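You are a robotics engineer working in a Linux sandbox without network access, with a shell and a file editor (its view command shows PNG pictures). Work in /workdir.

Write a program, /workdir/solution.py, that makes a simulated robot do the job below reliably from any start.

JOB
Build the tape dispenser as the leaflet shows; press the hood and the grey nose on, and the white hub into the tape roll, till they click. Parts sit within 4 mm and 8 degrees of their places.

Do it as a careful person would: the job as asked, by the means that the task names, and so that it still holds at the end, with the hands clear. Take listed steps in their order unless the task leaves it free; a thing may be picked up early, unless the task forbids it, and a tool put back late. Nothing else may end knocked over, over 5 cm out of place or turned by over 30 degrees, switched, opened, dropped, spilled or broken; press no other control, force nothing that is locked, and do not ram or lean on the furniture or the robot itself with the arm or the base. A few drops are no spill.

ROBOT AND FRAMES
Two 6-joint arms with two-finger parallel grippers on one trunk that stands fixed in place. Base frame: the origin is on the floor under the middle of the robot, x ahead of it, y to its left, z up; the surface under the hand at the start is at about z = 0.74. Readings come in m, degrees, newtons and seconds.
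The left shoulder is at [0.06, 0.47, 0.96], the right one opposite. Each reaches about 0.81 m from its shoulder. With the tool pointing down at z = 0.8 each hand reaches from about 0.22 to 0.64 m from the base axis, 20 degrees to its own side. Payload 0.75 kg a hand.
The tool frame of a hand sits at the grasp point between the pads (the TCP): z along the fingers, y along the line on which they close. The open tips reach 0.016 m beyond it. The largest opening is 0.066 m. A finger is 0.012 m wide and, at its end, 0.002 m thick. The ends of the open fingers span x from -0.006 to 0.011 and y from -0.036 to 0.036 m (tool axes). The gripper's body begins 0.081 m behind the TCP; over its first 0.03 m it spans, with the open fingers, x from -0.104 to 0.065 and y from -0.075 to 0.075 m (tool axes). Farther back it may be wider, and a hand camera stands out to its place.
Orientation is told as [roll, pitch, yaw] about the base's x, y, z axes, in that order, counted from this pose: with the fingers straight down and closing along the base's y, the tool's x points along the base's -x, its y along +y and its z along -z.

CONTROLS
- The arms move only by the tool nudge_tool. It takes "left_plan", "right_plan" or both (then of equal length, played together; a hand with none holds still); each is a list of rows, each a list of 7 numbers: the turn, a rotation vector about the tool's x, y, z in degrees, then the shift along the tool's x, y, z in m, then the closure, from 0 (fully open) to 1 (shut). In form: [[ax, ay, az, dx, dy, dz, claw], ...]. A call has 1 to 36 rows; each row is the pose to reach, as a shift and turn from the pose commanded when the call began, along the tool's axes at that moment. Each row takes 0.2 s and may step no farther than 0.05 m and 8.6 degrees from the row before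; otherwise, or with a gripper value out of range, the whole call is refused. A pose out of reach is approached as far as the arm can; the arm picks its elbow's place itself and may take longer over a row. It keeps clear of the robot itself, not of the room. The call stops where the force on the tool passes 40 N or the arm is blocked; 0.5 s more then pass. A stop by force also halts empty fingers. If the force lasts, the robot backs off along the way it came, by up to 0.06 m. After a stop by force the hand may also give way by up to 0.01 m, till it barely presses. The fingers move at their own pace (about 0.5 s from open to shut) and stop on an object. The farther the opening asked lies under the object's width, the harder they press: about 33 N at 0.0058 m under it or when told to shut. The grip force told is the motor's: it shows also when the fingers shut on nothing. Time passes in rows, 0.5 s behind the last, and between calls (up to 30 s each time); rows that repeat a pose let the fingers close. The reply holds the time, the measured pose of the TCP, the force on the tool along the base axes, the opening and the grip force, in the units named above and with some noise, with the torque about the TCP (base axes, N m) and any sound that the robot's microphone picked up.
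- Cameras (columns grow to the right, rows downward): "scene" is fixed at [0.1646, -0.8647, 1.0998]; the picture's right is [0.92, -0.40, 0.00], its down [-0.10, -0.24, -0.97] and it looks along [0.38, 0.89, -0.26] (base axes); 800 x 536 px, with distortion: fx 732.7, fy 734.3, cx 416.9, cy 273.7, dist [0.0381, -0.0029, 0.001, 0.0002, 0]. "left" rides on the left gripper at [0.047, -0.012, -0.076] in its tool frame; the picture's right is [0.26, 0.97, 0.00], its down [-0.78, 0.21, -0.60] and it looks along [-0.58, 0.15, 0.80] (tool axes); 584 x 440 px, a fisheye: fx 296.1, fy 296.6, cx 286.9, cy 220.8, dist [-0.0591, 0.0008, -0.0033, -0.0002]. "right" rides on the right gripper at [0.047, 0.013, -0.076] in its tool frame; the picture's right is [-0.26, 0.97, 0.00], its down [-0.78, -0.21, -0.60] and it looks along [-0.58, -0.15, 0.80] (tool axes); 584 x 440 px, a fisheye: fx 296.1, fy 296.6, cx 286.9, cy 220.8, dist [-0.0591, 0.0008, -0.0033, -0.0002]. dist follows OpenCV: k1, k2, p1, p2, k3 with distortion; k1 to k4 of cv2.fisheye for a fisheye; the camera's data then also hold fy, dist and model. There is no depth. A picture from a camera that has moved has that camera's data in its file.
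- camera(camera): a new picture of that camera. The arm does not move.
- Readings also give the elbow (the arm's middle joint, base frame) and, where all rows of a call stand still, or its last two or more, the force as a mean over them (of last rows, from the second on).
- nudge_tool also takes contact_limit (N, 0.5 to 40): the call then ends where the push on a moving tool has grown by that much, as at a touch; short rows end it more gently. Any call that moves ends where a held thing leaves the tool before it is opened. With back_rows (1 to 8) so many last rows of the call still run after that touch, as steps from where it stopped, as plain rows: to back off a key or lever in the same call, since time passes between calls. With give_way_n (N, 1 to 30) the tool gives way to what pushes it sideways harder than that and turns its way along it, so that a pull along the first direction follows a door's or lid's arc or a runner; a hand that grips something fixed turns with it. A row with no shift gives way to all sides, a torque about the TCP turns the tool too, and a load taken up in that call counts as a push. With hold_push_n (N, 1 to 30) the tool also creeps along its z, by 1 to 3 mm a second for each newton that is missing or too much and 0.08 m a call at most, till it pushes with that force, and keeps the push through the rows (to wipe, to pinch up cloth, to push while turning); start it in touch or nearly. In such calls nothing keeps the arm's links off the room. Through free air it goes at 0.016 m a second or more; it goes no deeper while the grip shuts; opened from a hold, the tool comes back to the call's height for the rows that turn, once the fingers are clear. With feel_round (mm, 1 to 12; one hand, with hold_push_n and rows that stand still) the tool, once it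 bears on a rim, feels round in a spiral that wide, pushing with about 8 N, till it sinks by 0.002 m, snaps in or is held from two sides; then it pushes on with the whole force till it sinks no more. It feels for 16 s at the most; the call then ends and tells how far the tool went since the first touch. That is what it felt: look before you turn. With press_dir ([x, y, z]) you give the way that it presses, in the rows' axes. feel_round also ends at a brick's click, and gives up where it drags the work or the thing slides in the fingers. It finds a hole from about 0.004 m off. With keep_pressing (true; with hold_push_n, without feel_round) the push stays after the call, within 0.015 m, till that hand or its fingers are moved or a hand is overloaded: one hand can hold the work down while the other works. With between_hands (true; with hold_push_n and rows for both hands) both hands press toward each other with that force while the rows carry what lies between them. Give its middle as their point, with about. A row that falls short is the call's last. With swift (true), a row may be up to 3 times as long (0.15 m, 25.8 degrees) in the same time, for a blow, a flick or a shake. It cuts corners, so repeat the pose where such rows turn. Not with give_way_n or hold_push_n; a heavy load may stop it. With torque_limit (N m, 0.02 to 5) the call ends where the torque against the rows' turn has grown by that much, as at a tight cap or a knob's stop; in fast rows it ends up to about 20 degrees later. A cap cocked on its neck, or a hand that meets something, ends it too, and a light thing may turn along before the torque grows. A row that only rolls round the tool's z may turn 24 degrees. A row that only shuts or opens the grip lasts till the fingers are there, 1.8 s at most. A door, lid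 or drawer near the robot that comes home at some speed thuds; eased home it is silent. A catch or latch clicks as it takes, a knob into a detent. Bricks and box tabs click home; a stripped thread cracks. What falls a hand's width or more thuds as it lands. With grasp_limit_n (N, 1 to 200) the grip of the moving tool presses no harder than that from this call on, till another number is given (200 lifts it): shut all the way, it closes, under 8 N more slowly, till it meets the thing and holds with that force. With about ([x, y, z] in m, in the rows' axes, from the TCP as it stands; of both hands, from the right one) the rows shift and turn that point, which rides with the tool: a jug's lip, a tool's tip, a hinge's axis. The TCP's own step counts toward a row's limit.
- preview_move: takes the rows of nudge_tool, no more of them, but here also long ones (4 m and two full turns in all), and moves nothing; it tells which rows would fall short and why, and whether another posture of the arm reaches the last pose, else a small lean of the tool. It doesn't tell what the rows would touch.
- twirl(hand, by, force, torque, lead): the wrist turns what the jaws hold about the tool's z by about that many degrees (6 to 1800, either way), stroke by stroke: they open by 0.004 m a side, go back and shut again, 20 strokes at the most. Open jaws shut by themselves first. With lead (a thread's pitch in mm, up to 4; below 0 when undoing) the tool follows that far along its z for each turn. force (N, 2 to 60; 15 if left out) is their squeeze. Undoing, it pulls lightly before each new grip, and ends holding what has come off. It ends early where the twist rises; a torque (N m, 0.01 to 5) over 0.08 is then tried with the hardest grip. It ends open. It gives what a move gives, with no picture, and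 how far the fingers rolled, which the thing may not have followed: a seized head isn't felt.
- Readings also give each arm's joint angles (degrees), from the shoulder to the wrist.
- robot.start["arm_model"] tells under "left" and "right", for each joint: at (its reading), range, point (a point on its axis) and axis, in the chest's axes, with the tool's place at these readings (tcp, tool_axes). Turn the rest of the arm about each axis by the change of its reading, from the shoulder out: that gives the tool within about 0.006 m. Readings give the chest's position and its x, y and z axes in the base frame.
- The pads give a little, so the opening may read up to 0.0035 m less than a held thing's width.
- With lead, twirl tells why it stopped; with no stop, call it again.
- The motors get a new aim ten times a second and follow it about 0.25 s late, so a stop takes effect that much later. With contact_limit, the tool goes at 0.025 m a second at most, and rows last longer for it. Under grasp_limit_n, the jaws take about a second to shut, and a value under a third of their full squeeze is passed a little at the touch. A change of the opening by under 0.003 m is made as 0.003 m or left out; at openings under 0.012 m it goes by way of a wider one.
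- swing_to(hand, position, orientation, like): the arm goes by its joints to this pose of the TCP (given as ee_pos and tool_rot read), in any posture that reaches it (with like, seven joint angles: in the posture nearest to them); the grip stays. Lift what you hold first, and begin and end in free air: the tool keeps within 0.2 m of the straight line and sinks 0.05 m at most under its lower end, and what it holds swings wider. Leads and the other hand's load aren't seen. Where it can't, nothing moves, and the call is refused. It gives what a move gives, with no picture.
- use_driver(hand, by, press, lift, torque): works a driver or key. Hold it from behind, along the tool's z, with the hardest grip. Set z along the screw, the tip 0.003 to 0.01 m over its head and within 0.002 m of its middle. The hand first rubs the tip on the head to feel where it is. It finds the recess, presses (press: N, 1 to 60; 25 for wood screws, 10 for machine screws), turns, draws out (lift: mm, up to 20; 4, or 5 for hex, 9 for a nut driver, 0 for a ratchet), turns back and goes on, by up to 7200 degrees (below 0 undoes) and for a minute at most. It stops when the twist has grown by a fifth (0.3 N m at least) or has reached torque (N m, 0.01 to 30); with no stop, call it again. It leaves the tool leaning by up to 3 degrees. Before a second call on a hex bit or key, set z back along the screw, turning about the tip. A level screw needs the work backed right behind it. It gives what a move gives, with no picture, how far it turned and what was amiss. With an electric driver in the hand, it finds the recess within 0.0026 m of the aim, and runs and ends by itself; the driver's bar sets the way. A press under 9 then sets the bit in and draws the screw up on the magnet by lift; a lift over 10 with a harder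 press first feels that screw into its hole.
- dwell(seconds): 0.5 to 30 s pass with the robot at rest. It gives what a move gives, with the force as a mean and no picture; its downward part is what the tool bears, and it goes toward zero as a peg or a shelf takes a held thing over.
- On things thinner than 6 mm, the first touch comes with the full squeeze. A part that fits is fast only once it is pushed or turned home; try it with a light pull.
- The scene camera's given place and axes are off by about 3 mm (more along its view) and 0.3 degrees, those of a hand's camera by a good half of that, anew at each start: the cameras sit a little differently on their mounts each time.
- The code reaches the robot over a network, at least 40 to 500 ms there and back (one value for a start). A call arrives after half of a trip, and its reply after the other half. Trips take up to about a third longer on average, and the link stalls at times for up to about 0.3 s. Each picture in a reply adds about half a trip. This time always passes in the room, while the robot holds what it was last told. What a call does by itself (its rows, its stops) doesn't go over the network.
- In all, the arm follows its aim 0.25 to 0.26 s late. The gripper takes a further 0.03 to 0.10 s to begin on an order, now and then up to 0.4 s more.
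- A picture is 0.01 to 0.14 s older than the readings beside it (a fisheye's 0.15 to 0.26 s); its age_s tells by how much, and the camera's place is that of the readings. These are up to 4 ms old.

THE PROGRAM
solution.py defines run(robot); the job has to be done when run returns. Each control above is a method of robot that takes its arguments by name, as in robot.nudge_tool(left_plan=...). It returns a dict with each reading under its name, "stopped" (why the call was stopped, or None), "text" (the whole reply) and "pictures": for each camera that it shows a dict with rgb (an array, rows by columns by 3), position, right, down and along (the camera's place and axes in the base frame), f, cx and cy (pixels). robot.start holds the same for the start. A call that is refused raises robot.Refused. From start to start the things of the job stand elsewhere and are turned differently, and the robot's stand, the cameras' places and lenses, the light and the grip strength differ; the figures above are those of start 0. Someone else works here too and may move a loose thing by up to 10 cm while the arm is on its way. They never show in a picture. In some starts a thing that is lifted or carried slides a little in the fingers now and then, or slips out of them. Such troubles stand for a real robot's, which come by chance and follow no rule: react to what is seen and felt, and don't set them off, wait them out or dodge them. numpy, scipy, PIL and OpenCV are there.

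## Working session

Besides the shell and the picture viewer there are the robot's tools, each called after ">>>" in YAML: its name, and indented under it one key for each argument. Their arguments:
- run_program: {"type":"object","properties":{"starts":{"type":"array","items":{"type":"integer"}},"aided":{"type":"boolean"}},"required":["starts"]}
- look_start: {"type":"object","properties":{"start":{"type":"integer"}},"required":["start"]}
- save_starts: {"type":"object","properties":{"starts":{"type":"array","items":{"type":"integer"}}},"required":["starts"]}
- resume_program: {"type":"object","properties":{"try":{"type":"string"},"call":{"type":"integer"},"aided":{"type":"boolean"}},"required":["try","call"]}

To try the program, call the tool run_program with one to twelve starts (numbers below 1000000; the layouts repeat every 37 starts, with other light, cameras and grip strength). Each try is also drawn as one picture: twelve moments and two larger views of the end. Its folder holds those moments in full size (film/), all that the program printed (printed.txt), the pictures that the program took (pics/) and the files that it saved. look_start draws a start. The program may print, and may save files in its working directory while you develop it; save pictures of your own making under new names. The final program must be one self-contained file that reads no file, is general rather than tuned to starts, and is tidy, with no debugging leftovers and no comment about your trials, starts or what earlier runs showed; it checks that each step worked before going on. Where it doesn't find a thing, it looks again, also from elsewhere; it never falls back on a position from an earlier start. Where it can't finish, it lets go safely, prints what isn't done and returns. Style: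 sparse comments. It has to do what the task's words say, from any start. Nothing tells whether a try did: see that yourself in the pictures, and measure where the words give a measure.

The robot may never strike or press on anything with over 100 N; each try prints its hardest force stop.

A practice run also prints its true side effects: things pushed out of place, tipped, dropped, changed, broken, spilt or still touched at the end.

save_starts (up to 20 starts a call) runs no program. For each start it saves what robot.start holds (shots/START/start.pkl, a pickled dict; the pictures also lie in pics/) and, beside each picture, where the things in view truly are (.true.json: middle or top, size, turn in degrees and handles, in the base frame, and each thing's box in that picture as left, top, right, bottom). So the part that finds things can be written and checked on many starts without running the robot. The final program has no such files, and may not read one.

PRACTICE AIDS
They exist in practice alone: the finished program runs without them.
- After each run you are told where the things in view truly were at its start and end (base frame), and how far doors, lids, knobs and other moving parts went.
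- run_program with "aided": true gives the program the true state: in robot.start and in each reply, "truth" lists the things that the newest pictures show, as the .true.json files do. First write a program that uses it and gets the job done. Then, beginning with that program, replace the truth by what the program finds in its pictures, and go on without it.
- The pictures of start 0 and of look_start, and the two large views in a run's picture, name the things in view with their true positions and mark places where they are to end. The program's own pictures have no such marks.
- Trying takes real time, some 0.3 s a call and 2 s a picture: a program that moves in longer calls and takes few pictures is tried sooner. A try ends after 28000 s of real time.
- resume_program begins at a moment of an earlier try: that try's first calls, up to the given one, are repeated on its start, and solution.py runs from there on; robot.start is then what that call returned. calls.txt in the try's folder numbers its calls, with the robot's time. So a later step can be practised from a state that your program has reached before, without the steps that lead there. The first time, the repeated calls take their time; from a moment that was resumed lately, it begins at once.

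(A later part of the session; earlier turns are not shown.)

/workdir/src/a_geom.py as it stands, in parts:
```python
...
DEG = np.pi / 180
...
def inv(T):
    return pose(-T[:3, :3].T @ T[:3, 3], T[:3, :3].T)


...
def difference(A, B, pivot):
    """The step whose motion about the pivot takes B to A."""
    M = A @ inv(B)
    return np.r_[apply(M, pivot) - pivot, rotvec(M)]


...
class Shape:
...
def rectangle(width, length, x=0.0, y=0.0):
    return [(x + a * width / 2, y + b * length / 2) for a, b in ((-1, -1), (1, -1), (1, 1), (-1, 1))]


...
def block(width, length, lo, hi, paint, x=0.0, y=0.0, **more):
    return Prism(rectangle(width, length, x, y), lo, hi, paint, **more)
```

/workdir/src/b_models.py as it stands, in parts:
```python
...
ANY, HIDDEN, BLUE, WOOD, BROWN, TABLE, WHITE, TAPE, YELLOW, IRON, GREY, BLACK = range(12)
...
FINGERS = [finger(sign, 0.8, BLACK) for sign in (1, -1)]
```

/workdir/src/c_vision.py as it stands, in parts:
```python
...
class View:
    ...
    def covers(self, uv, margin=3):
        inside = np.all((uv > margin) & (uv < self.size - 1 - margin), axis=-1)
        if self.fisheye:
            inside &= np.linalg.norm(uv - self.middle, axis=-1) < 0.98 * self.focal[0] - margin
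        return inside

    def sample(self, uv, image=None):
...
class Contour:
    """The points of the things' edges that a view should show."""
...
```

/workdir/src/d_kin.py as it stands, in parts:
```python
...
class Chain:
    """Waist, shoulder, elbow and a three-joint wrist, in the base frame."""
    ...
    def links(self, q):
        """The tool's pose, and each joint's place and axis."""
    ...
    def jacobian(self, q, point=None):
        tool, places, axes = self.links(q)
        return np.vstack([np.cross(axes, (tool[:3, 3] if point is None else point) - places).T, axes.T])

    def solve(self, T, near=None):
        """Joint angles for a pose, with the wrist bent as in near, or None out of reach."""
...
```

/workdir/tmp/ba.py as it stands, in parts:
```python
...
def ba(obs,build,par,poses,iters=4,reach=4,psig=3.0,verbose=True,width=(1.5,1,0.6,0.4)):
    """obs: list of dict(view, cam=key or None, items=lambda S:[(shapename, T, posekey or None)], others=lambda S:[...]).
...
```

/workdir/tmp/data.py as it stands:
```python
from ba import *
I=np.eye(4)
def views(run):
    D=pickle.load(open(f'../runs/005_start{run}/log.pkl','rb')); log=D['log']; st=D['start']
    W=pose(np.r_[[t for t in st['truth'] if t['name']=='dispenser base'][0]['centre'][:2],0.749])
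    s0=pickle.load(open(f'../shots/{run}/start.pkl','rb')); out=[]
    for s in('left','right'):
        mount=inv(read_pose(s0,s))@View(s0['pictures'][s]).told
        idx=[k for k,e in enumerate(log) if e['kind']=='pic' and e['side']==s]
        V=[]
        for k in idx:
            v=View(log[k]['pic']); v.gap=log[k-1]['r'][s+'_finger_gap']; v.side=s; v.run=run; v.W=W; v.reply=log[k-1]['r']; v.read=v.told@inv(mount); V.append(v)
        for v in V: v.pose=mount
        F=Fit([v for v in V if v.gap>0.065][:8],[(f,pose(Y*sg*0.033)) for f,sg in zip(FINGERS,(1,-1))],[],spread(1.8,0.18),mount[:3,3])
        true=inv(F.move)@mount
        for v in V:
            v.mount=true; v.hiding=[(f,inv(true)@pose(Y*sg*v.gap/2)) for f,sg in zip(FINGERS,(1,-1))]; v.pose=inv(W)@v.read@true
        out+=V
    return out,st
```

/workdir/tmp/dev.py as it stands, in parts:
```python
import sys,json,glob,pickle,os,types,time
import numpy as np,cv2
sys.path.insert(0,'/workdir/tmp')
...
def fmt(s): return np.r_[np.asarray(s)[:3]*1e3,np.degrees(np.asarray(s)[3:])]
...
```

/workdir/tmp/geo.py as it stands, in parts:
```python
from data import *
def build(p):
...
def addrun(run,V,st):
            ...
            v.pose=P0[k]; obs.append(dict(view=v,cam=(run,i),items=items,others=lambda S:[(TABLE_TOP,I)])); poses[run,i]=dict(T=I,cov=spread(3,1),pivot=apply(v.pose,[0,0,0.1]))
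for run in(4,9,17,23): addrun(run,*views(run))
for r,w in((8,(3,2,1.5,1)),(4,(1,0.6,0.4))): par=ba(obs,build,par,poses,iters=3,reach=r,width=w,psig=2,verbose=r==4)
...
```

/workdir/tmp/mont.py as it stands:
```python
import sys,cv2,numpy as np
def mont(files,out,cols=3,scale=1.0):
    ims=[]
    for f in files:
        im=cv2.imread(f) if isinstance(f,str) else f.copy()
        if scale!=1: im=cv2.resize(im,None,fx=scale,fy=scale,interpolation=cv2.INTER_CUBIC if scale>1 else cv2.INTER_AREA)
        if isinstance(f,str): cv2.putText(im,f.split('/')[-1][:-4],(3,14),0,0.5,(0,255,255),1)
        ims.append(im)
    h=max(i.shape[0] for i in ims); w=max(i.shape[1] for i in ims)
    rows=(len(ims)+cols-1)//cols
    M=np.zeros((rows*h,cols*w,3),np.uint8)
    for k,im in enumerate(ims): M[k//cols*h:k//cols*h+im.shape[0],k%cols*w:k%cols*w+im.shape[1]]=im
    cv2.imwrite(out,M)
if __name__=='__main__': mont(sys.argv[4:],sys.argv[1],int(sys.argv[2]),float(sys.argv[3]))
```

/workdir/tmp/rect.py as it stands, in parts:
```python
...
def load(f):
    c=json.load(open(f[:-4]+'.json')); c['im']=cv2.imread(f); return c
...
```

View /workdir/tmp/a.png

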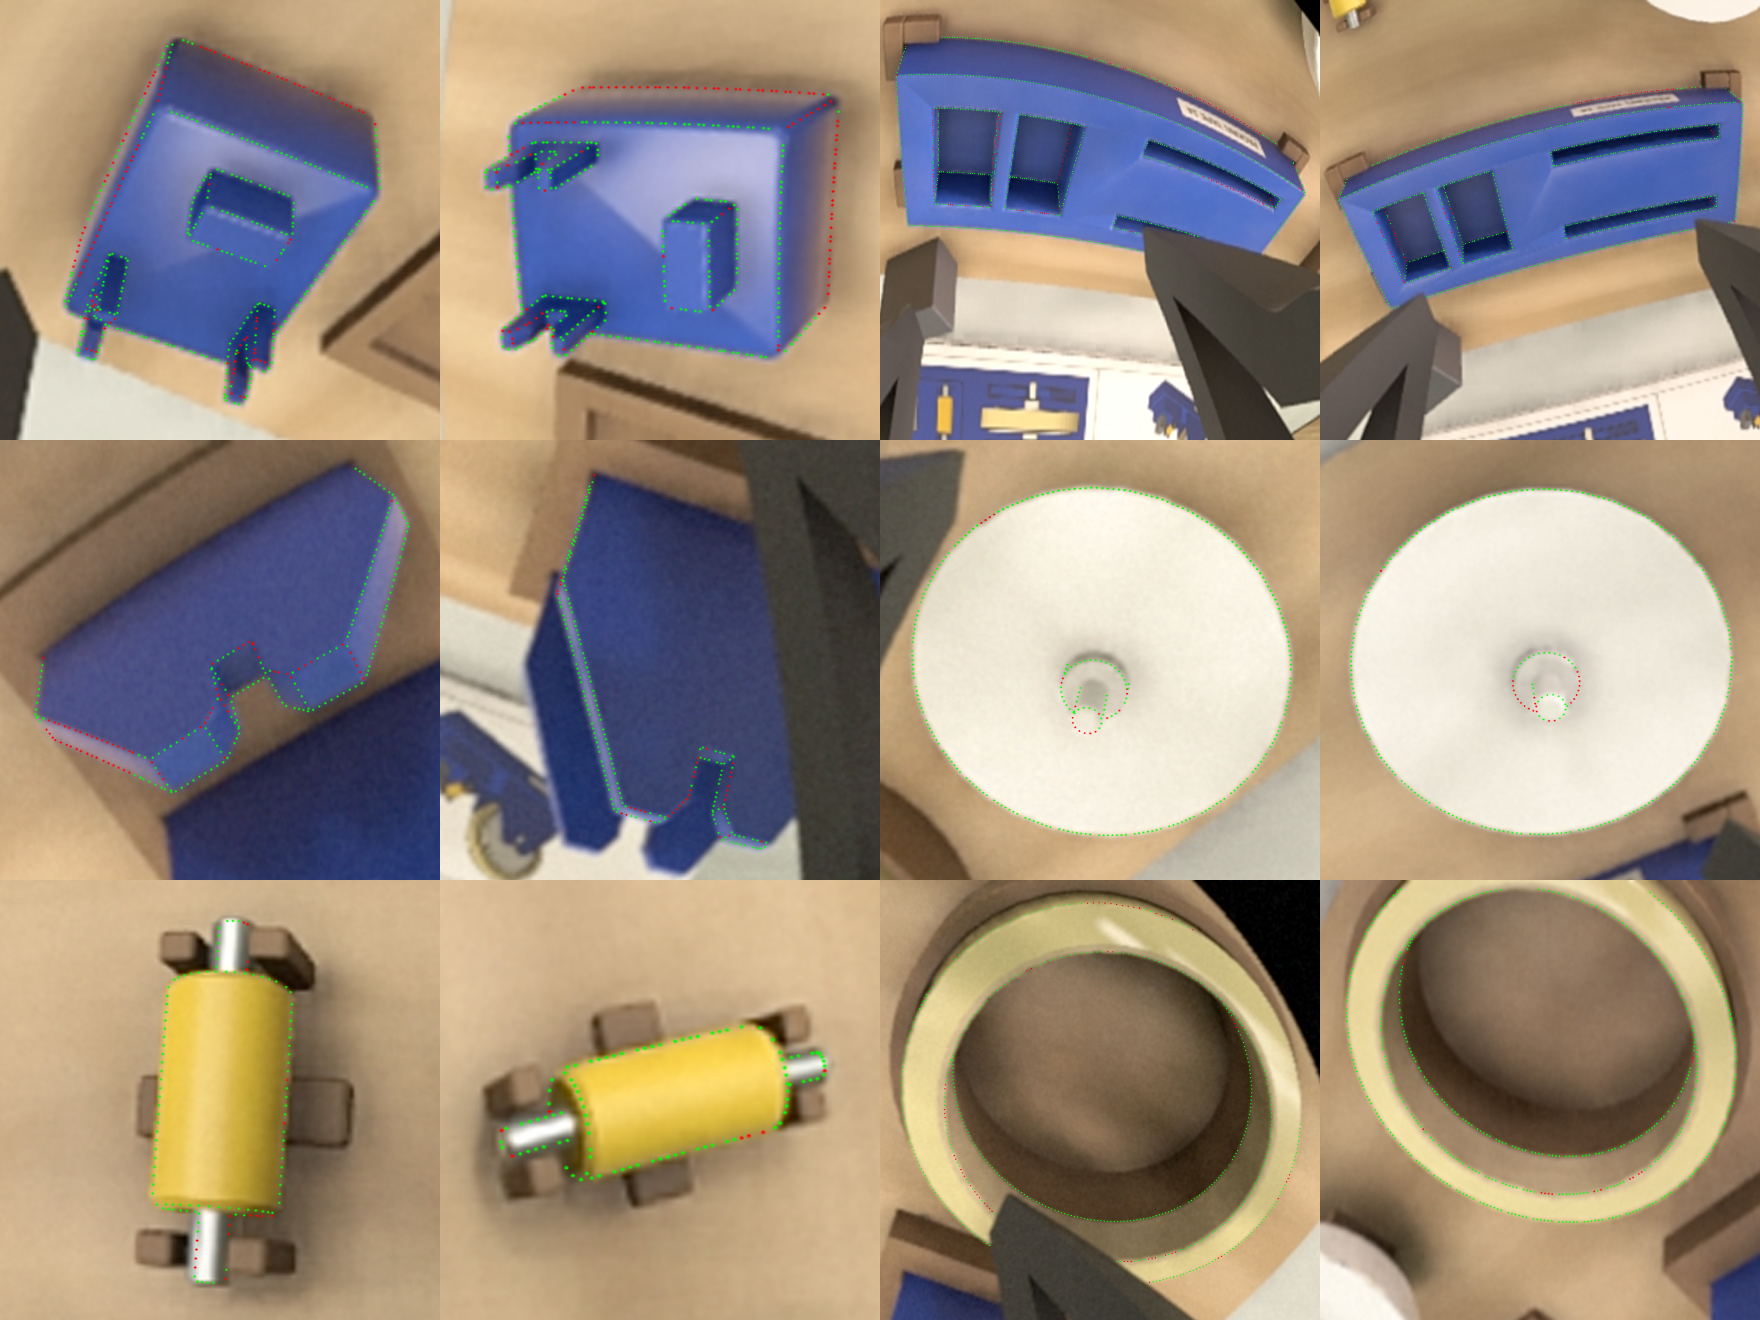

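```bash
cd /workdir
cd tmp; cat > t.py <<'E'
from dev import *
D=pickle.load(open('truetool.pkl','rb'))
ims=[]
for run in(4,9,17,23):
  st=pickle.load(open(f'../shots/{run}/start.pkl','rb'))
  for s in('left','right'):
    c=Chain(st['arm_model'][s],st['chest position'])
    L=[d for d in D if d[0]==run and d[1]==s and np.sqrt(np.trace(d[4][3:,3:]))<0.2*DEG]
    Q=np.array([c.solve(d[2]) for d in L]); E=np.array([difference(d[3],d[2],d[2][:3,3]) for d in L])
    dq=np.array([np.linalg.solve(c.jacobian(q),e) for q,e in zip(Q,E)])/DEG
    print(run,s[0],len(L),'cart mean',fmt(E.mean(0)),'sd',fmt(E.std(0)),'dq',dq.mean(0),'sd',dq.std(0))
    Et=np.array([difference(inv(d[2])@d[3],np.eye(4),np.zeros(3)) for d in L]); print('      tool frame',fmt(Et.mean(0)),'sd',fmt(Et.std(0)))
E
python3 t.py | sed 's/  */ /g'
```

```text
4 l 22 cart mean [ 0.37 -0.81 2.28 -2.03 -0.48 -0.86] sd [2.34 1.31 1.75 1.02 1.24 0.7 ] dq [ 0.44 -0.33 0.26 -1.33 -0.1 2.74] sd [0.21 0.18 0.25 0.25 0.32 0.38]
 tool frame [-1.38 -0.34 -2.05 0. -0.29 2.32] sd [1.85 2.27 1.2 1.14 1.03 0.59]
4 r 21 cart mean [-3.51 3.47 5.76 4.18 1.9 -4.06] sd [2.63 2.23 3.76 1.2 0.94 0.9 ] dq [-0.03 -3.86 6.99 1.82 -5.49 4.56] sd [ 0.24 6.4 12.85 0.67 6.5 1.39]
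 tool frame [ 1.88 0.32 -5.11 0.37 0.8 5.63] sd [4.85 5. 2.33 1.82 2.17 0.51]Traceback (most recent call last):
  File "/workdir/tmp/t.py", line 9, in <module>
    Q=np.array([c.solve(d[2]) for d in L]); E=np.array([difference(d[3],d[2],d[2][:3,3]) for d in L])
ValueError: setting an array element with a sequence. The requested array has an inhomogeneous shape after 1 dimensions. The detected shape was (25,) + inhomogeneous part.
```

```bash
cd /workdir/tmp; cat > t.py <<'E'
from dev import *
D=pickle.load(open('truetool.pkl','rb'))
ims=[]
for run in(4,9,17,23):
  st=pickle.load(open(f'../shots/{run}/start.pkl','rb'))
  log=pickle.load(open(f'../runs/005_start{run}/log.pkl','rb'))['log']
  for s in('left','right'):
    c=Chain(st['arm_model'][s],st['chest position'])
    L=[d for d in D if d[0]==run and d[1]==s and np.sqrt(np.trace(d[4][3:,3:]))<0.2*DEG]
    Q=np.array([np.array(d[5][s+'_joint angles'])[[0,1,3,4,5,6]]*c.signs*DEG for d in L]); E=np.array([difference(d[3],d[2],d[2][:3,3]) for d in L])
    ok=(Q[:,2]>28*DEG)&(np.abs(Q[:,4])>20*DEG); Q=Q[ok]; E=E[ok]
    dq=np.array([np.linalg.solve(c.jacobian(q),e) for q,e in zip(Q,E)])/DEG
    def fit(feat):
        A=np.vstack([feat(q) for q in Q]); w=np.tile([1e3]*3+[1/DEG*3]*3,len(Q)); x=np.linalg.lstsq(A*w[:,None],E.ravel()*w,rcond=None)[0]
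        return x,fmt((A@x-E.ravel()).reshape(-1,6).std(0))
    def grav(q):
        T,P,Ax=c.links(q); t=lambda j,p:np.cross(p-P[j],-Z)@Ax[j]
        hand=P[3]+T[:3,2]*0.1; fore=(P[2]+P[3])/2; up=(P[1]+P[2])/2
        return np.array([0,t(1,hand)+0.8*t(1,fore)+0.8*t(1,up),t(2,hand)+0.8*t(2,fore),t(3,hand),t(4,hand),0])
    x,r=fit(c.jacobian); print(run,s[0],len(Q),'offs',x/DEG,'res',r)
    x,r=fit(lambda q:np.c_[c.jacobian(q),(c.jacobian(q)*grav(q))[:,1:5]]); print('    +grav',x/DEG,'res',r)
E
python3 t.py | sed 's/  */ /g'
```

```text
4 l 22 offs [ 0.41 -0.32 0.19 -1.37 -0.14 2.73] res [0.98 1.24 1.09 0.19 0.22 0.16]
 +grav [ 0.4 -0.62 0.07 -1.42 -0.02 2.71 0.39 0.35 2.69 2.94] res [0.85 1.21 1.02 0.21 0.24 0.14]
4 r 18 offs [-0.05 -1.63 2.31 1.82 -3.1 4.77] res [1.24 1.86 1.01 0.19 0.18 0.21]
 +grav [-0.05 -2.99 1.14 1.82 -2.94 4.74 1.33 2.7 6.97 -5.27] res [0.92 1.55 0.72 0.32 0.26 0.17]
9 l 21 offs [ 0.68 -0.24 0.1 -1.75 0.53 1.16] res [1.04 0.7 0.41 0.15 0.31 0.12]
 +grav [ 0.69 -0.46 -0.66 -1.76 0.45 1.21 0.19 2.09 3.54 -0.8 ] res [0.95 0.62 0.4 0.13 0.29 0.12]
9 r 12 offs [-0.3 -0.55 0.93 0.83 -0.9 -2.38] res [0.85 0.69 0.36 0.24 0.24 0.1 ]
 +grav [-0.3 -0.8 1.04 0.83 -0.92 -2.39 0.27 -0.24 0.64 1.78] res [0.83 0.65 0.36 0.24 0.24 0.1 ]
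17 l 23 offs [-0.16 0.3 -0.63 1.34 1.15 0.79] res [0.44 1.01 0.49 0.09 0.12 0.1 ]
 +grav [-0.16 0.44 -0.44 1.35 1.16 0.79 -0.15 -0.54 -1.18 -0.03] res [0.45 0.97 0.52 0.09 0.12 0.1 ]
17 r 17 offs [-0.33 -0.64 0.67 0.53 -0.39 -1.37] res [0.74 0.52 0.58 0.09 0.2 0.09]
 +grav [-0.33 -1. 1.16 0.53 -0.36 -1.37 0.41 -1.31 -0.18 2.05] res [0.71 0.53 0.46 0.11 0.2 0.08]
23 l 10 offs [ 0.57 -0.21 0.25 -1.44 0.29 -1.33] res [1.16 0.62 0.69 0.1 0.13 0.08]
 +grav [ 0.57 0.3 0.74 -1.54 0.3 -1.3 -0.59 -1.19 4.01 0.54] res [1.13 0.52 0.64 0.11 0.14 0.08]
23 r 19 offs [-0.25 -0.21 0.34 0.87 -0.21 1.04] res [0.69 0.41 0.55 0.16 0.3 0.14]
 +grav [-0.24 -0.41 0.34 0.85 -0.2 1.08 0.23 0.05 -0.66 -1.63] res [0.66 0.43 0.59 0.15 0.3 0.15]
```

```bash
cd /workdir
cd tmp; sed -i 's/^import numpy as np,cv2/os.environ["OMP_NUM_THREADS"]=os.environ["OPENBLAS_NUM_THREADS"]="1"\nimport numpy as np,cv2; cv2.setNumThreads(1)/' dev.py
cat > t.py <<'E'
from data import *
G=float(sys.argv[1])
def find(self,reach):
        s = np.arange(-reach - 3, reach + 4.0)
        lines = self.uv[:, None] + s[:, None] * self.across[:, None]
        v=self.view
        if not hasattr(v,'lin'): v.lin=((v.rgb/255)**G*255).astype(np.float32)
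        colour = sum(v.sample(lines + t * self.along[:, None],v.lin) for t in (-1.2, 0, 1.2)) / 3
        slope = np.linalg.norm(colour[:, 2:] - colour[:, :-2], axis=2)
        a, b, c = slope[:, 1:-3], slope[:, 2:-2], slope[:, 3:-1]
        offset = s[3:-3] + np.clip(0.5 * (a - c) / np.minimum(a - 2 * b + c, -1e-6), -0.5, 0.5)
        colour=(colour/255)**(1/G)*255; b2=np.linalg.norm(colour[:, 2:] - colour[:, :-2], axis=2)[:,2:-2]
        contrast = b2 / (colour[:, 3:-3].mean(2) * 0.06 + 5)
        merit = np.where((b >= a) & (b > c) & self.view.covers(lines[:, 3:-3]), contrast ** 2 / (1 + contrast ** 2), 0)
        return offset, merit
Contour.find=find
src=open('geo.py').read()
pre=src[:src.index('for run in(4,9,17,23): addrun')].replace('from data import *','')
exec(pre)
def build2(p):
    q=types.SimpleNamespace(**{**full,**vars(p)}); S=build(q)
    S['base']=Shape(block(q.B1,q.B2,0,q.floor,BLUE),block(q.B1,q.B2,q.floor,q.B3,BLUE,holes=[rectangle(q.slw,q.sll,sx*q.slx,q.sly) for sx in(-1,1)]+[rectangle(q.pkw,q.pkl,0,y) for y in(q.pk1,q.pk2)]))
    return S
full=dict(par); full.update(dict(bw=7.58, bl=13.87, bh=5.78, bx=34.23, by=97.23, bm=21.50, tw=57.75, tl=104.61, th=6.68, tf=0.43, tpw=42.68, tpl=26.56, rw=84.80, rl=99.75, rh=13.95, gw=16.54, gl=8.52, gh=6.84, so=103.78, si=80.14, sh=26.69, hw=29.39, cw=7.73, cl=25.57, ch=3.74, pw=3.58,  ph=13.72, px=17.52, py=5.25, floor=6.23, slw=6.99, sll=81.39, slx=19.04, sly=42.15, pkw=41.81, pkl=25.60, pk1=-37.94, pk2=-69.93, a1=-0.93, a2=16.03, a3=6.96, a4=3.78, a5=35.97, a6=25.08, f1=9.73, dd=71.45, d0=-6.98, cd=13.68,  ad=5.60, yl=12.93, pow=17.74, pot=37.80,B1=66.01,B2=192.01,B3=22.01))
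par={k:full[k] for k in 'B1 B2 B3 floor slw sll pkw pkl fd f1 ro ri yd w1 w2 w3 how hol top pow pol'.split()}
for run in(9,17): addrun(run,*views(run))
ba(obs,build2,par,poses,iters=3,reach=4,width=(1,.6,.4),psig=2)
E
(python3 t.py 1.0 > o1.txt &  python3 t.py 2.2 > o2.txt; wait); cat o1.txt o2.txt
```

```text
support 0.761 B1=65.95, B2=191.84, B3=21.56, floor=5.94, slw=6.88, sll=81.29, pkw=41.68, pkl=25.58, fd=81.05, f1=9.63, ro=94.27, ri=76.22, yd=13.91, w1=39.28, w2=23.24, w3=17.30, how=47.35, hol=63.35, top=26.23, pow=17.75, pol=9.89
support 0.750 B1=65.91, B2=191.69, B3=21.98, floor=5.49, slw=7.57, sll=81.96, pkw=42.14, pkl=26.02, fd=80.73, f1=9.32, ro=93.90, ri=76.70, yd=13.69, w1=39.68, w2=23.55, w3=17.69, how=47.66, hol=63.81, top=26.19, pow=18.00, pol=9.93
```

```bash
cd /workdir && ls -la . src tmp runs && cat build.sh && cat src/a_geom.py src/b_models.py
```

```text
.:
total 72
drwxr-xr-x  9 agent agent  4096 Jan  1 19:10 .
drwxr-xr-x 22 root  root   4096 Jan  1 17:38 ..
drwxr-xr-x  2 agent agent  4096 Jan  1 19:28 __pycache__
-rwxr-xr-x  1 agent agent   150 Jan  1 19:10 build.sh
drwxr-xr-x  2 agent agent  4096 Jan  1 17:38 pics
drwxr-xr-x 12 agent agent  4096 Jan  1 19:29 runs
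drwxr-xr-x 42 agent agent  4096 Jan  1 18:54 shots
-rw-r--r--  1 agent agent 26660 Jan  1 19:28 solution.py
drwxr-xr-x  2 agent agent  4096 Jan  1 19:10 src
drwxr-xr-x  3 agent agent  4096 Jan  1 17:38 start0
drwxr-xr-x  2 agent agent  4096 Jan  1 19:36 tmp

runs:
total 48
drwxr-xr-x 12 agent agent 4096 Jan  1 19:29 .
drwxr-xr-x  9 agent agent 4096 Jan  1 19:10 ..
drwxr-xr-x  3 agent agent 4096 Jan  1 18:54 003_start7
drwxr-xr-x  4 agent agent 4096 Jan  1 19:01 004_start4
drwxr-xr-x  4 agent agent 4096 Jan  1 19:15 005_start17
drwxr-xr-x  4 agent agent 4096 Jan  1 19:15 005_start23
drwxr-xr-x  4 agent agent 4096 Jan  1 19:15 005_start4
drwxr-xr-x  4 agent agent 4096 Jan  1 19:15 005_start9
drwxr-xr-x  4 agent agent 4096 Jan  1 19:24 006_start17
drwxr-xr-x  4 agent agent 4096 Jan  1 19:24 006_start4
drwxr-xr-x  4 agent agent 4096 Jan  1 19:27 007_start4
drwxr-xr-x  4 agent agent 4096 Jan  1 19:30 008_start4

src:
total 40
drwxr-xr-x 2 agent agent  4096 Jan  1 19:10 .
drwxr-xr-x 9 agent agent  4096 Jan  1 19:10 ..
-rw-r--r-- 1 agent agent  8505 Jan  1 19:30 a_geom.py
-rw-r--r-- 1 agent agent  1980 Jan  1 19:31 b_models.py
-rw-r--r-- 1 agent agent 11512 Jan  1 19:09 c_vision.py
-rw-r--r-- 1 agent agent  3298 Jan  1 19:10 d_kin.py

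tmp:
total 16212
drwxr-xr-x 2 agent agent    4096 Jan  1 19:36 .
drwxr-xr-x 9 agent agent    4096 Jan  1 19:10 ..
-rw-r--r-- 1 agent agent 2486069 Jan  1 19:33 a.png
-rw-r--r-- 1 agent agent  845768 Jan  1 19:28 b.png
-rw-r--r-- 1 agent agent    4047 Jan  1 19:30 ba.py
-rw-r--r-- 1 agent agent    1055 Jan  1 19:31 data.py
-rw-r--r-- 1 agent agent    2120 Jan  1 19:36 dev.py
-rw-r--r-- 1 agent agent    1928 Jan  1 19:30 fing.py
-rw-r--r-- 1 agent agent    4715 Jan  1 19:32 geo.py
-rw-r--r-- 1 agent agent     269 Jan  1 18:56 lib0.py
-rw-r--r-- 1 agent agent     755 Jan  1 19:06 mont.py
-rw-r--r-- 1 agent agent     232 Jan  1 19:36 o1.txt
-rw-r--r-- 1 agent agent     232 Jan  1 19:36 o2.txt
-rw-r--r-- 1 agent agent    2483 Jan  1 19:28 p_grip.py
-rw-r--r-- 1 agent agent    3209 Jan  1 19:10 p_ident.py
-rw-r--r-- 1 agent agent    3840 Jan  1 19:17 p_servo.py
-rw-r--r-- 1 agent agent    2060 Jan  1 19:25 p_servo2.py
-rw-r--r-- 1 agent agent   53980 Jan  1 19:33 poses.pkl
-rw-r--r-- 1 agent agent    1319 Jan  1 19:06 rect.py
-rw-r--r-- 1 agent agent 2555902 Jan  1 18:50 sc0.png
-rw-r--r-- 1 agent agent 2673686 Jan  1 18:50 sc12.png
-rw-r--r-- 1 agent agent 2508891 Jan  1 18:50 sc16.png
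-rw-r--r-- 1 agent agent 2386675 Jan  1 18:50 sc4.png
-rw-r--r-- 1 agent agent 2411162 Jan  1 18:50 sc8.png
-rw-r--r-- 1 agent agent    2157 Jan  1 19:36 t.py
-rw-r--r-- 1 agent agent  593288 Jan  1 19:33 truetool.pkl
#!/bin/bash
# build.sh [extra dev file appended]
cd /workdir; cat src/*.py "$@" > solution.py; python3 -m py_compile solution.py && wc -l solution.py
"""Builds the tape dispenser with two arms, guided by shape models fitted to the camera pictures."""
import itertools

import cv2
import numpy as np
from scipy.spatial import ConvexHull
from scipy.spatial.transform import Rotation

MM = 1e-3
DEG = np.pi / 180
X, Y, Z = np.eye(3)


# ---------------------------------------------------------------- poses

def unit(v):
    v = np.asarray(v, float)
    return v / np.maximum(np.linalg.norm(v, axis=-1, keepdims=True), 1e-12)


def skew(v):
    return np.array([[0, -v[2], v[1]], [v[2], 0, -v[0]], [-v[1], v[0], 0]])


def rot(v):
    angle = np.linalg.norm(v)
    if angle < 1e-12:
        return np.eye(3)
    k = skew(np.asarray(v) / angle)
    return np.eye(3) + np.sin(angle) * k + (1 - np.cos(angle)) * k @ k


def rotvec(R):
    return Rotation.from_matrix(R[:3, :3]).as_rotvec()


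def pose(p=(0, 0, 0), R=None):
    T = np.eye(4)
    T[:3, 3] = p
    if R is not None:
        T[:3, :3] = R
    return T


def inv(T):
    return pose(-T[:3, :3].T @ T[:3, 3], T[:3, :3].T)


def apply(T, P):
    return np.asarray(P) @ T[:3, :3].T + T[:3, 3]


def shifted(T, v):
    return pose(v) @ T


def motion(step, pivot):
    """The motion that turns by step[3:] about the pivot and shifts by step[:3]."""
    R = rot(step[3:])
    return pose(pivot + step[:3] - R @ pivot, R)


def difference(A, B, pivot):
    """The step whose motion about the pivot takes B to A."""
    M = A @ inv(B)
    return np.r_[apply(M, pivot) - pivot, rotvec(M)]


def blend(A, B, s):
    return motion(s * difference(B, A, A[:3, 3]), A[:3, 3]) @ A


def angle_between(a, b):
    return np.arccos(np.clip(unit(a) @ unit(b), -1, 1))


def spread(shift, turn):
    """A covariance of a step from deviations in mm and degrees."""
    return np.diag(np.r_[np.broadcast_to(shift, 3) * MM, np.broadcast_to(turn, 3) * DEG] ** 2)


# ---------------------------------------------------------------- solids

class Prism:
    """An outline with holes (mm), drawn out along the z of its frame."""

    def __init__(self, outline, lo, hi, paint, holes=(), frame=np.eye(4), bevel=0.0, spacing=1.0):
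        loops = []
        for k, loop in enumerate([outline, *holes]):
            loop = np.array(loop, float) * MM
            after = np.roll(loop, -1, 0)
            anticlockwise = np.sum(loop[:, 0] * after[:, 1] - loop[:, 1] * after[:, 0]) > 0
            loops.append(loop if anticlockwise == (k == 0) else loop[::-1])
        self.corner = np.vstack(loops)
        self.side = np.vstack([np.roll(loop, -1, 0) - loop for loop in loops])
        before = np.vstack([loop - np.roll(loop, 1, 0) for loop in loops])
        self.normal, self.normal_before = (unit(np.c_[s[:, 1], -s[:, 0], 0 * s[:, 0]]) for s in (self.side, before))
        self.lo, self.hi, self.paint, self.frame = lo * MM, hi * MM, paint, frame
        self.bevel, self.spacing = bevel * MM, spacing * MM
        self.points = apply(frame, np.vstack([np.c_[self.corner, np.full(len(self.corner), z)] for z in (self.lo, self.hi)]))
        self.centre = (self.points.min(0) + self.points.max(0)) / 2
        self.radius = np.linalg.norm(self.points - self.centre, axis=1).max()

    def edges(self):
        """Rows of: point, run, the normals of both faces, bevel."""
        rows = []
        for c, s, n, m in zip(self.corner, self.side, self.normal, self.normal_before):
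            for a, run, other in ((np.r_[c, self.lo], np.r_[s, 0], -Z), (np.r_[c, self.hi], np.r_[s, 0], Z),
                                  (np.r_[c, self.lo], Z * (self.hi - self.lo), m)):
                length = np.linalg.norm(run)
                count = max(1, round(length / self.spacing))
                t = (np.arange(count) + 0.5) / count
                t = t[np.minimum(t, 1 - t) * length > 0.8 * self.bevel] if length > 4 * self.bevel else t
                rest = np.r_[(np.array([run / count, n, other]) @ self.frame[:3, :3].T).ravel(), self.bevel]
                rows.append(np.c_[apply(self.frame, a + t[:, None] * run), np.tile(rest, (len(t), 1))])
        return np.vstack(rows)

    def cast(self, origin, rays):
        R = self.frame[:3, :3]
        o, d = (origin - self.frame[:3, 3]) @ R, rays @ R
        to, e = self.corner - o[:2], self.side
        det = d[:, :1] * e[:, 1] - d[:, 1:2] * e[:, 0] + 1e-15
        t = (to[:, 0] * e[:, 1] - to[:, 1] * e[:, 0]) / det
        s = (d[:, 1:2] * to[:, 0] - d[:, :1] * to[:, 1]) / det
        crosses = (s >= 0) & (s < 1) & (t > 0)
        z = o[2] + t * d[:, 2:]
        wall = np.where(crosses & (z >= self.lo) & (z <= self.hi), t, np.inf)
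        first = wall.argmin(1)
        depth, normal = wall[np.arange(len(d)), first], self.normal[first]
        if not self.lo < o[2] < self.hi:
            above = o[2] >= self.hi
            cap = ((self.hi if above else self.lo) - o[2]) / (d[:, 2] + 1e-15)
            on_cap = (cap > 0) & ((crosses & (t > cap[:, None])).sum(1) % 2 == 1)
            depth = np.where(on_cap, cap, depth)
            normal[on_cap] = Z if above else -Z
        return depth, normal @ R.T

    def distance(self, P):
        P = (P - self.frame[:3, 3]) @ self.frame[:3, :3]
        dx, dy = P[:, :1] - self.corner[:, 0], P[:, 1:2] - self.corner[:, 1]
        ex, ey = self.side.T
        t = np.clip((dx * ex + dy * ey) / (ex * ex + ey * ey), 0, 1)
        flat = np.hypot(dx - t * ex, dy - t * ey).min(1)
        inside = (((dy >= 0) != (dy >= ey)) & (dx < dy * ex / (ey + 1e-15))).sum(1) % 2 == 1
        flat[inside] *= -1
        tall = np.maximum(self.lo - P[:, 2], P[:, 2] - self.hi)
        return np.hypot(np.maximum(flat, 0), np.maximum(tall, 0)) + np.minimum(np.maximum(flat, tall), 0)


class Hull:
    """The convex hull of points (mm)."""

    def __init__(self, points, paint, with_edges=False):
        self.points, self.paint, self.with_edges = np.array(points, float) * MM, paint, with_edges
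        self.hull = ConvexHull(self.points)
        self.planes = np.unique(self.hull.equations.round(6), axis=0)
        self.centre = (self.points.min(0) + self.points.max(0)) / 2
        self.radius = np.linalg.norm(self.points - self.centre, axis=1).max()

    def edges(self):
        rows = [np.zeros((0, 13))]
        for i, j in itertools.combinations(range(len(self.points) if self.with_edges else 0), 2):
            faces = np.isin(self.hull.simplices, (i, j)).sum(1) == 2
            normals = self.hull.equations[faces, :3]
            if len(normals) == 2 and normals[0] @ normals[1] < 0.95:
                run = self.points[j] - self.points[i]
                count = max(1, round(np.linalg.norm(run) / MM))
                t = (np.arange(count)[:, None] + 0.5) / count
                rows.append(np.c_[self.points[i] + t * run, np.tile(np.r_[run / count, normals.ravel(), 0], (count, 1))])
        return np.vstack(rows)

    def cast(self, origin, rays):
        closing = rays @ self.planes[:, :3].T + 1e-15
        t = -(self.planes[:, :3] @ origin + self.planes[:, 3]) / closing
        entry = np.where(closing < 0, t, -np.inf)
        near, far = entry.max(1), np.where(closing > 0, t, np.inf).min(1)
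        return np.where((near < far) & (near > 0), near, np.inf), self.planes[entry.argmax(1), :3]

    def distance(self, P):
        return (P @ self.planes[:, :3].T + self.planes[:, 3]).max(1)


class Shape:
    def __init__(self, *solids):
        self.solids = solids
        self.edges = np.vstack([s.edges() for s in solids])
        self.points = np.vstack([s.points for s in solids])
        self.centres = np.array([s.centre for s in solids])
        self.radii = np.array([s.radius for s in solids])

    def distance(self, P, within=0.03):
        best = np.full(len(P), within)
        near = np.linalg.norm(P[:, None] - self.centres, axis=2) < self.radii + within
        for k in np.flatnonzero(near.any(0)):
            best[near[:, k]] = np.minimum(best[near[:, k]], self.solids[k].distance(P[near[:, k]]))
        return best


def rectangle(width, length, x=0.0, y=0.0):
    return [(x + a * width / 2, y + b * length / 2) for a, b in ((-1, -1), (1, -1), (1, 1), (-1, 1))]


def circle(diameter, x=0.0, y=0.0, sides=40):
    a = np.arange(sides) * 2 * np.pi / sides
    r = diameter / (1 + np.cos(np.pi / sides))
    return np.c_[x + r * np.cos(a), y + r * np.sin(a)]


def mirrored(half):
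    return list(half) + [(-a, b) for a, b in reversed(half)]


def block(width, length, lo, hi, paint, x=0.0, y=0.0, **more):
    return Prism(rectangle(width, length, x, y), lo, hi, paint, **more)


# ---------------------------------------------------------------- the parts, in mm

ANY, HIDDEN, BLUE, WOOD, BROWN, TABLE, WHITE, TAPE, YELLOW, IRON, GREY, BLACK = range(12)
TINTS = np.tile([[-9, -9, -9], [9, 9, 9], [0.3, 0.15, 0.1]], (12, 1, 1)).astype(float)
TINTS[BLUE, 0, 1] = 0.25
for k in (WOOD, BROWN, TAPE, YELLOW):
    TINTS[k, 1, 1] = -0.1
for k in (TABLE, WHITE, IRON, GREY, BLACK):
    TINTS[k, 0, 1], TINTS[k, 1, 1] = -0.35, 0.25
SIDEWAYS = pose(R=np.array([Y, Z, X]).T)


def at(x, y, z, R=None):
    return pose(np.array([x, y, z]) * MM, R)


TABLE_TOP = Shape(Hull([(x, y, z) for x in (-900, 900) for y in (-1500, 1500) for z in (-30, -9)], TABLE))
BOARD = Shape(block(280, 640, -9, 0, WOOD, -40, spacing=2))
BASE = Shape(block(66, 192, 0, 8, BLUE),
             block(66, 192, 8, 22, BLUE, holes=[rectangle(8, 82, x, 40) for x in (-19.5, 19.5)] + [rectangle(42, 26, 0, y) for y in (-41, -71)]))
PLATE = Shape(Prism(mirrored([(40, -41), (40, -5), (15, 41), (6, 41), (3.5, 37), (3.5, 27)]), -3, 3, BLUE, frame=SIDEWAYS))
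HUB = Shape(Prism(circle(81), 7, 9, WHITE), Prism(circle(76), -8, 7, WHITE), Prism(circle(14, sides=20), -14.5, 14.5, WHITE), Prism(circle(6, sides=16), -27, 27, WHITE))
ROLL = Shape(Prism(circle(94), -7, 7, TAPE, holes=[circle(76)]))
ROLLER = Shape(Prism(circle(14, sides=20), -12.5, 12.5, YELLOW, frame=SIDEWAYS), Prism(circle(5, sides=16), -21, 21, GREY, frame=SIDEWAYS))
WEIGHT = Shape(block(40, 24, -18, 18, IRON))


def finger(sign, edge, paint):
    tip = [(x, sign * y, z) for z, xs, ys in ((16.2, (-0.8, 9.2), (0, 1.3)), (-34, (-18.8, 18.8), (4.9, 24.7))) for x in xs for y in ys]
    knuckle = [(x, sign * y, z) for x, z in ((-21, -33), (21, -33), (28, -39), (32, -46), (32, -53), (28, -60), (-27, -50), (-27, -58), (-21, -80), (21, -80))
               for y in (4.9 - (z + 34) * 0.04 - edge, 28)]
    return Shape(Hull(tip, paint, with_edges=True), Hull(knuckle, HIDDEN))


FINGERS = [finger(sign, 0.8, BLACK) for sign in (1, -1)]
```

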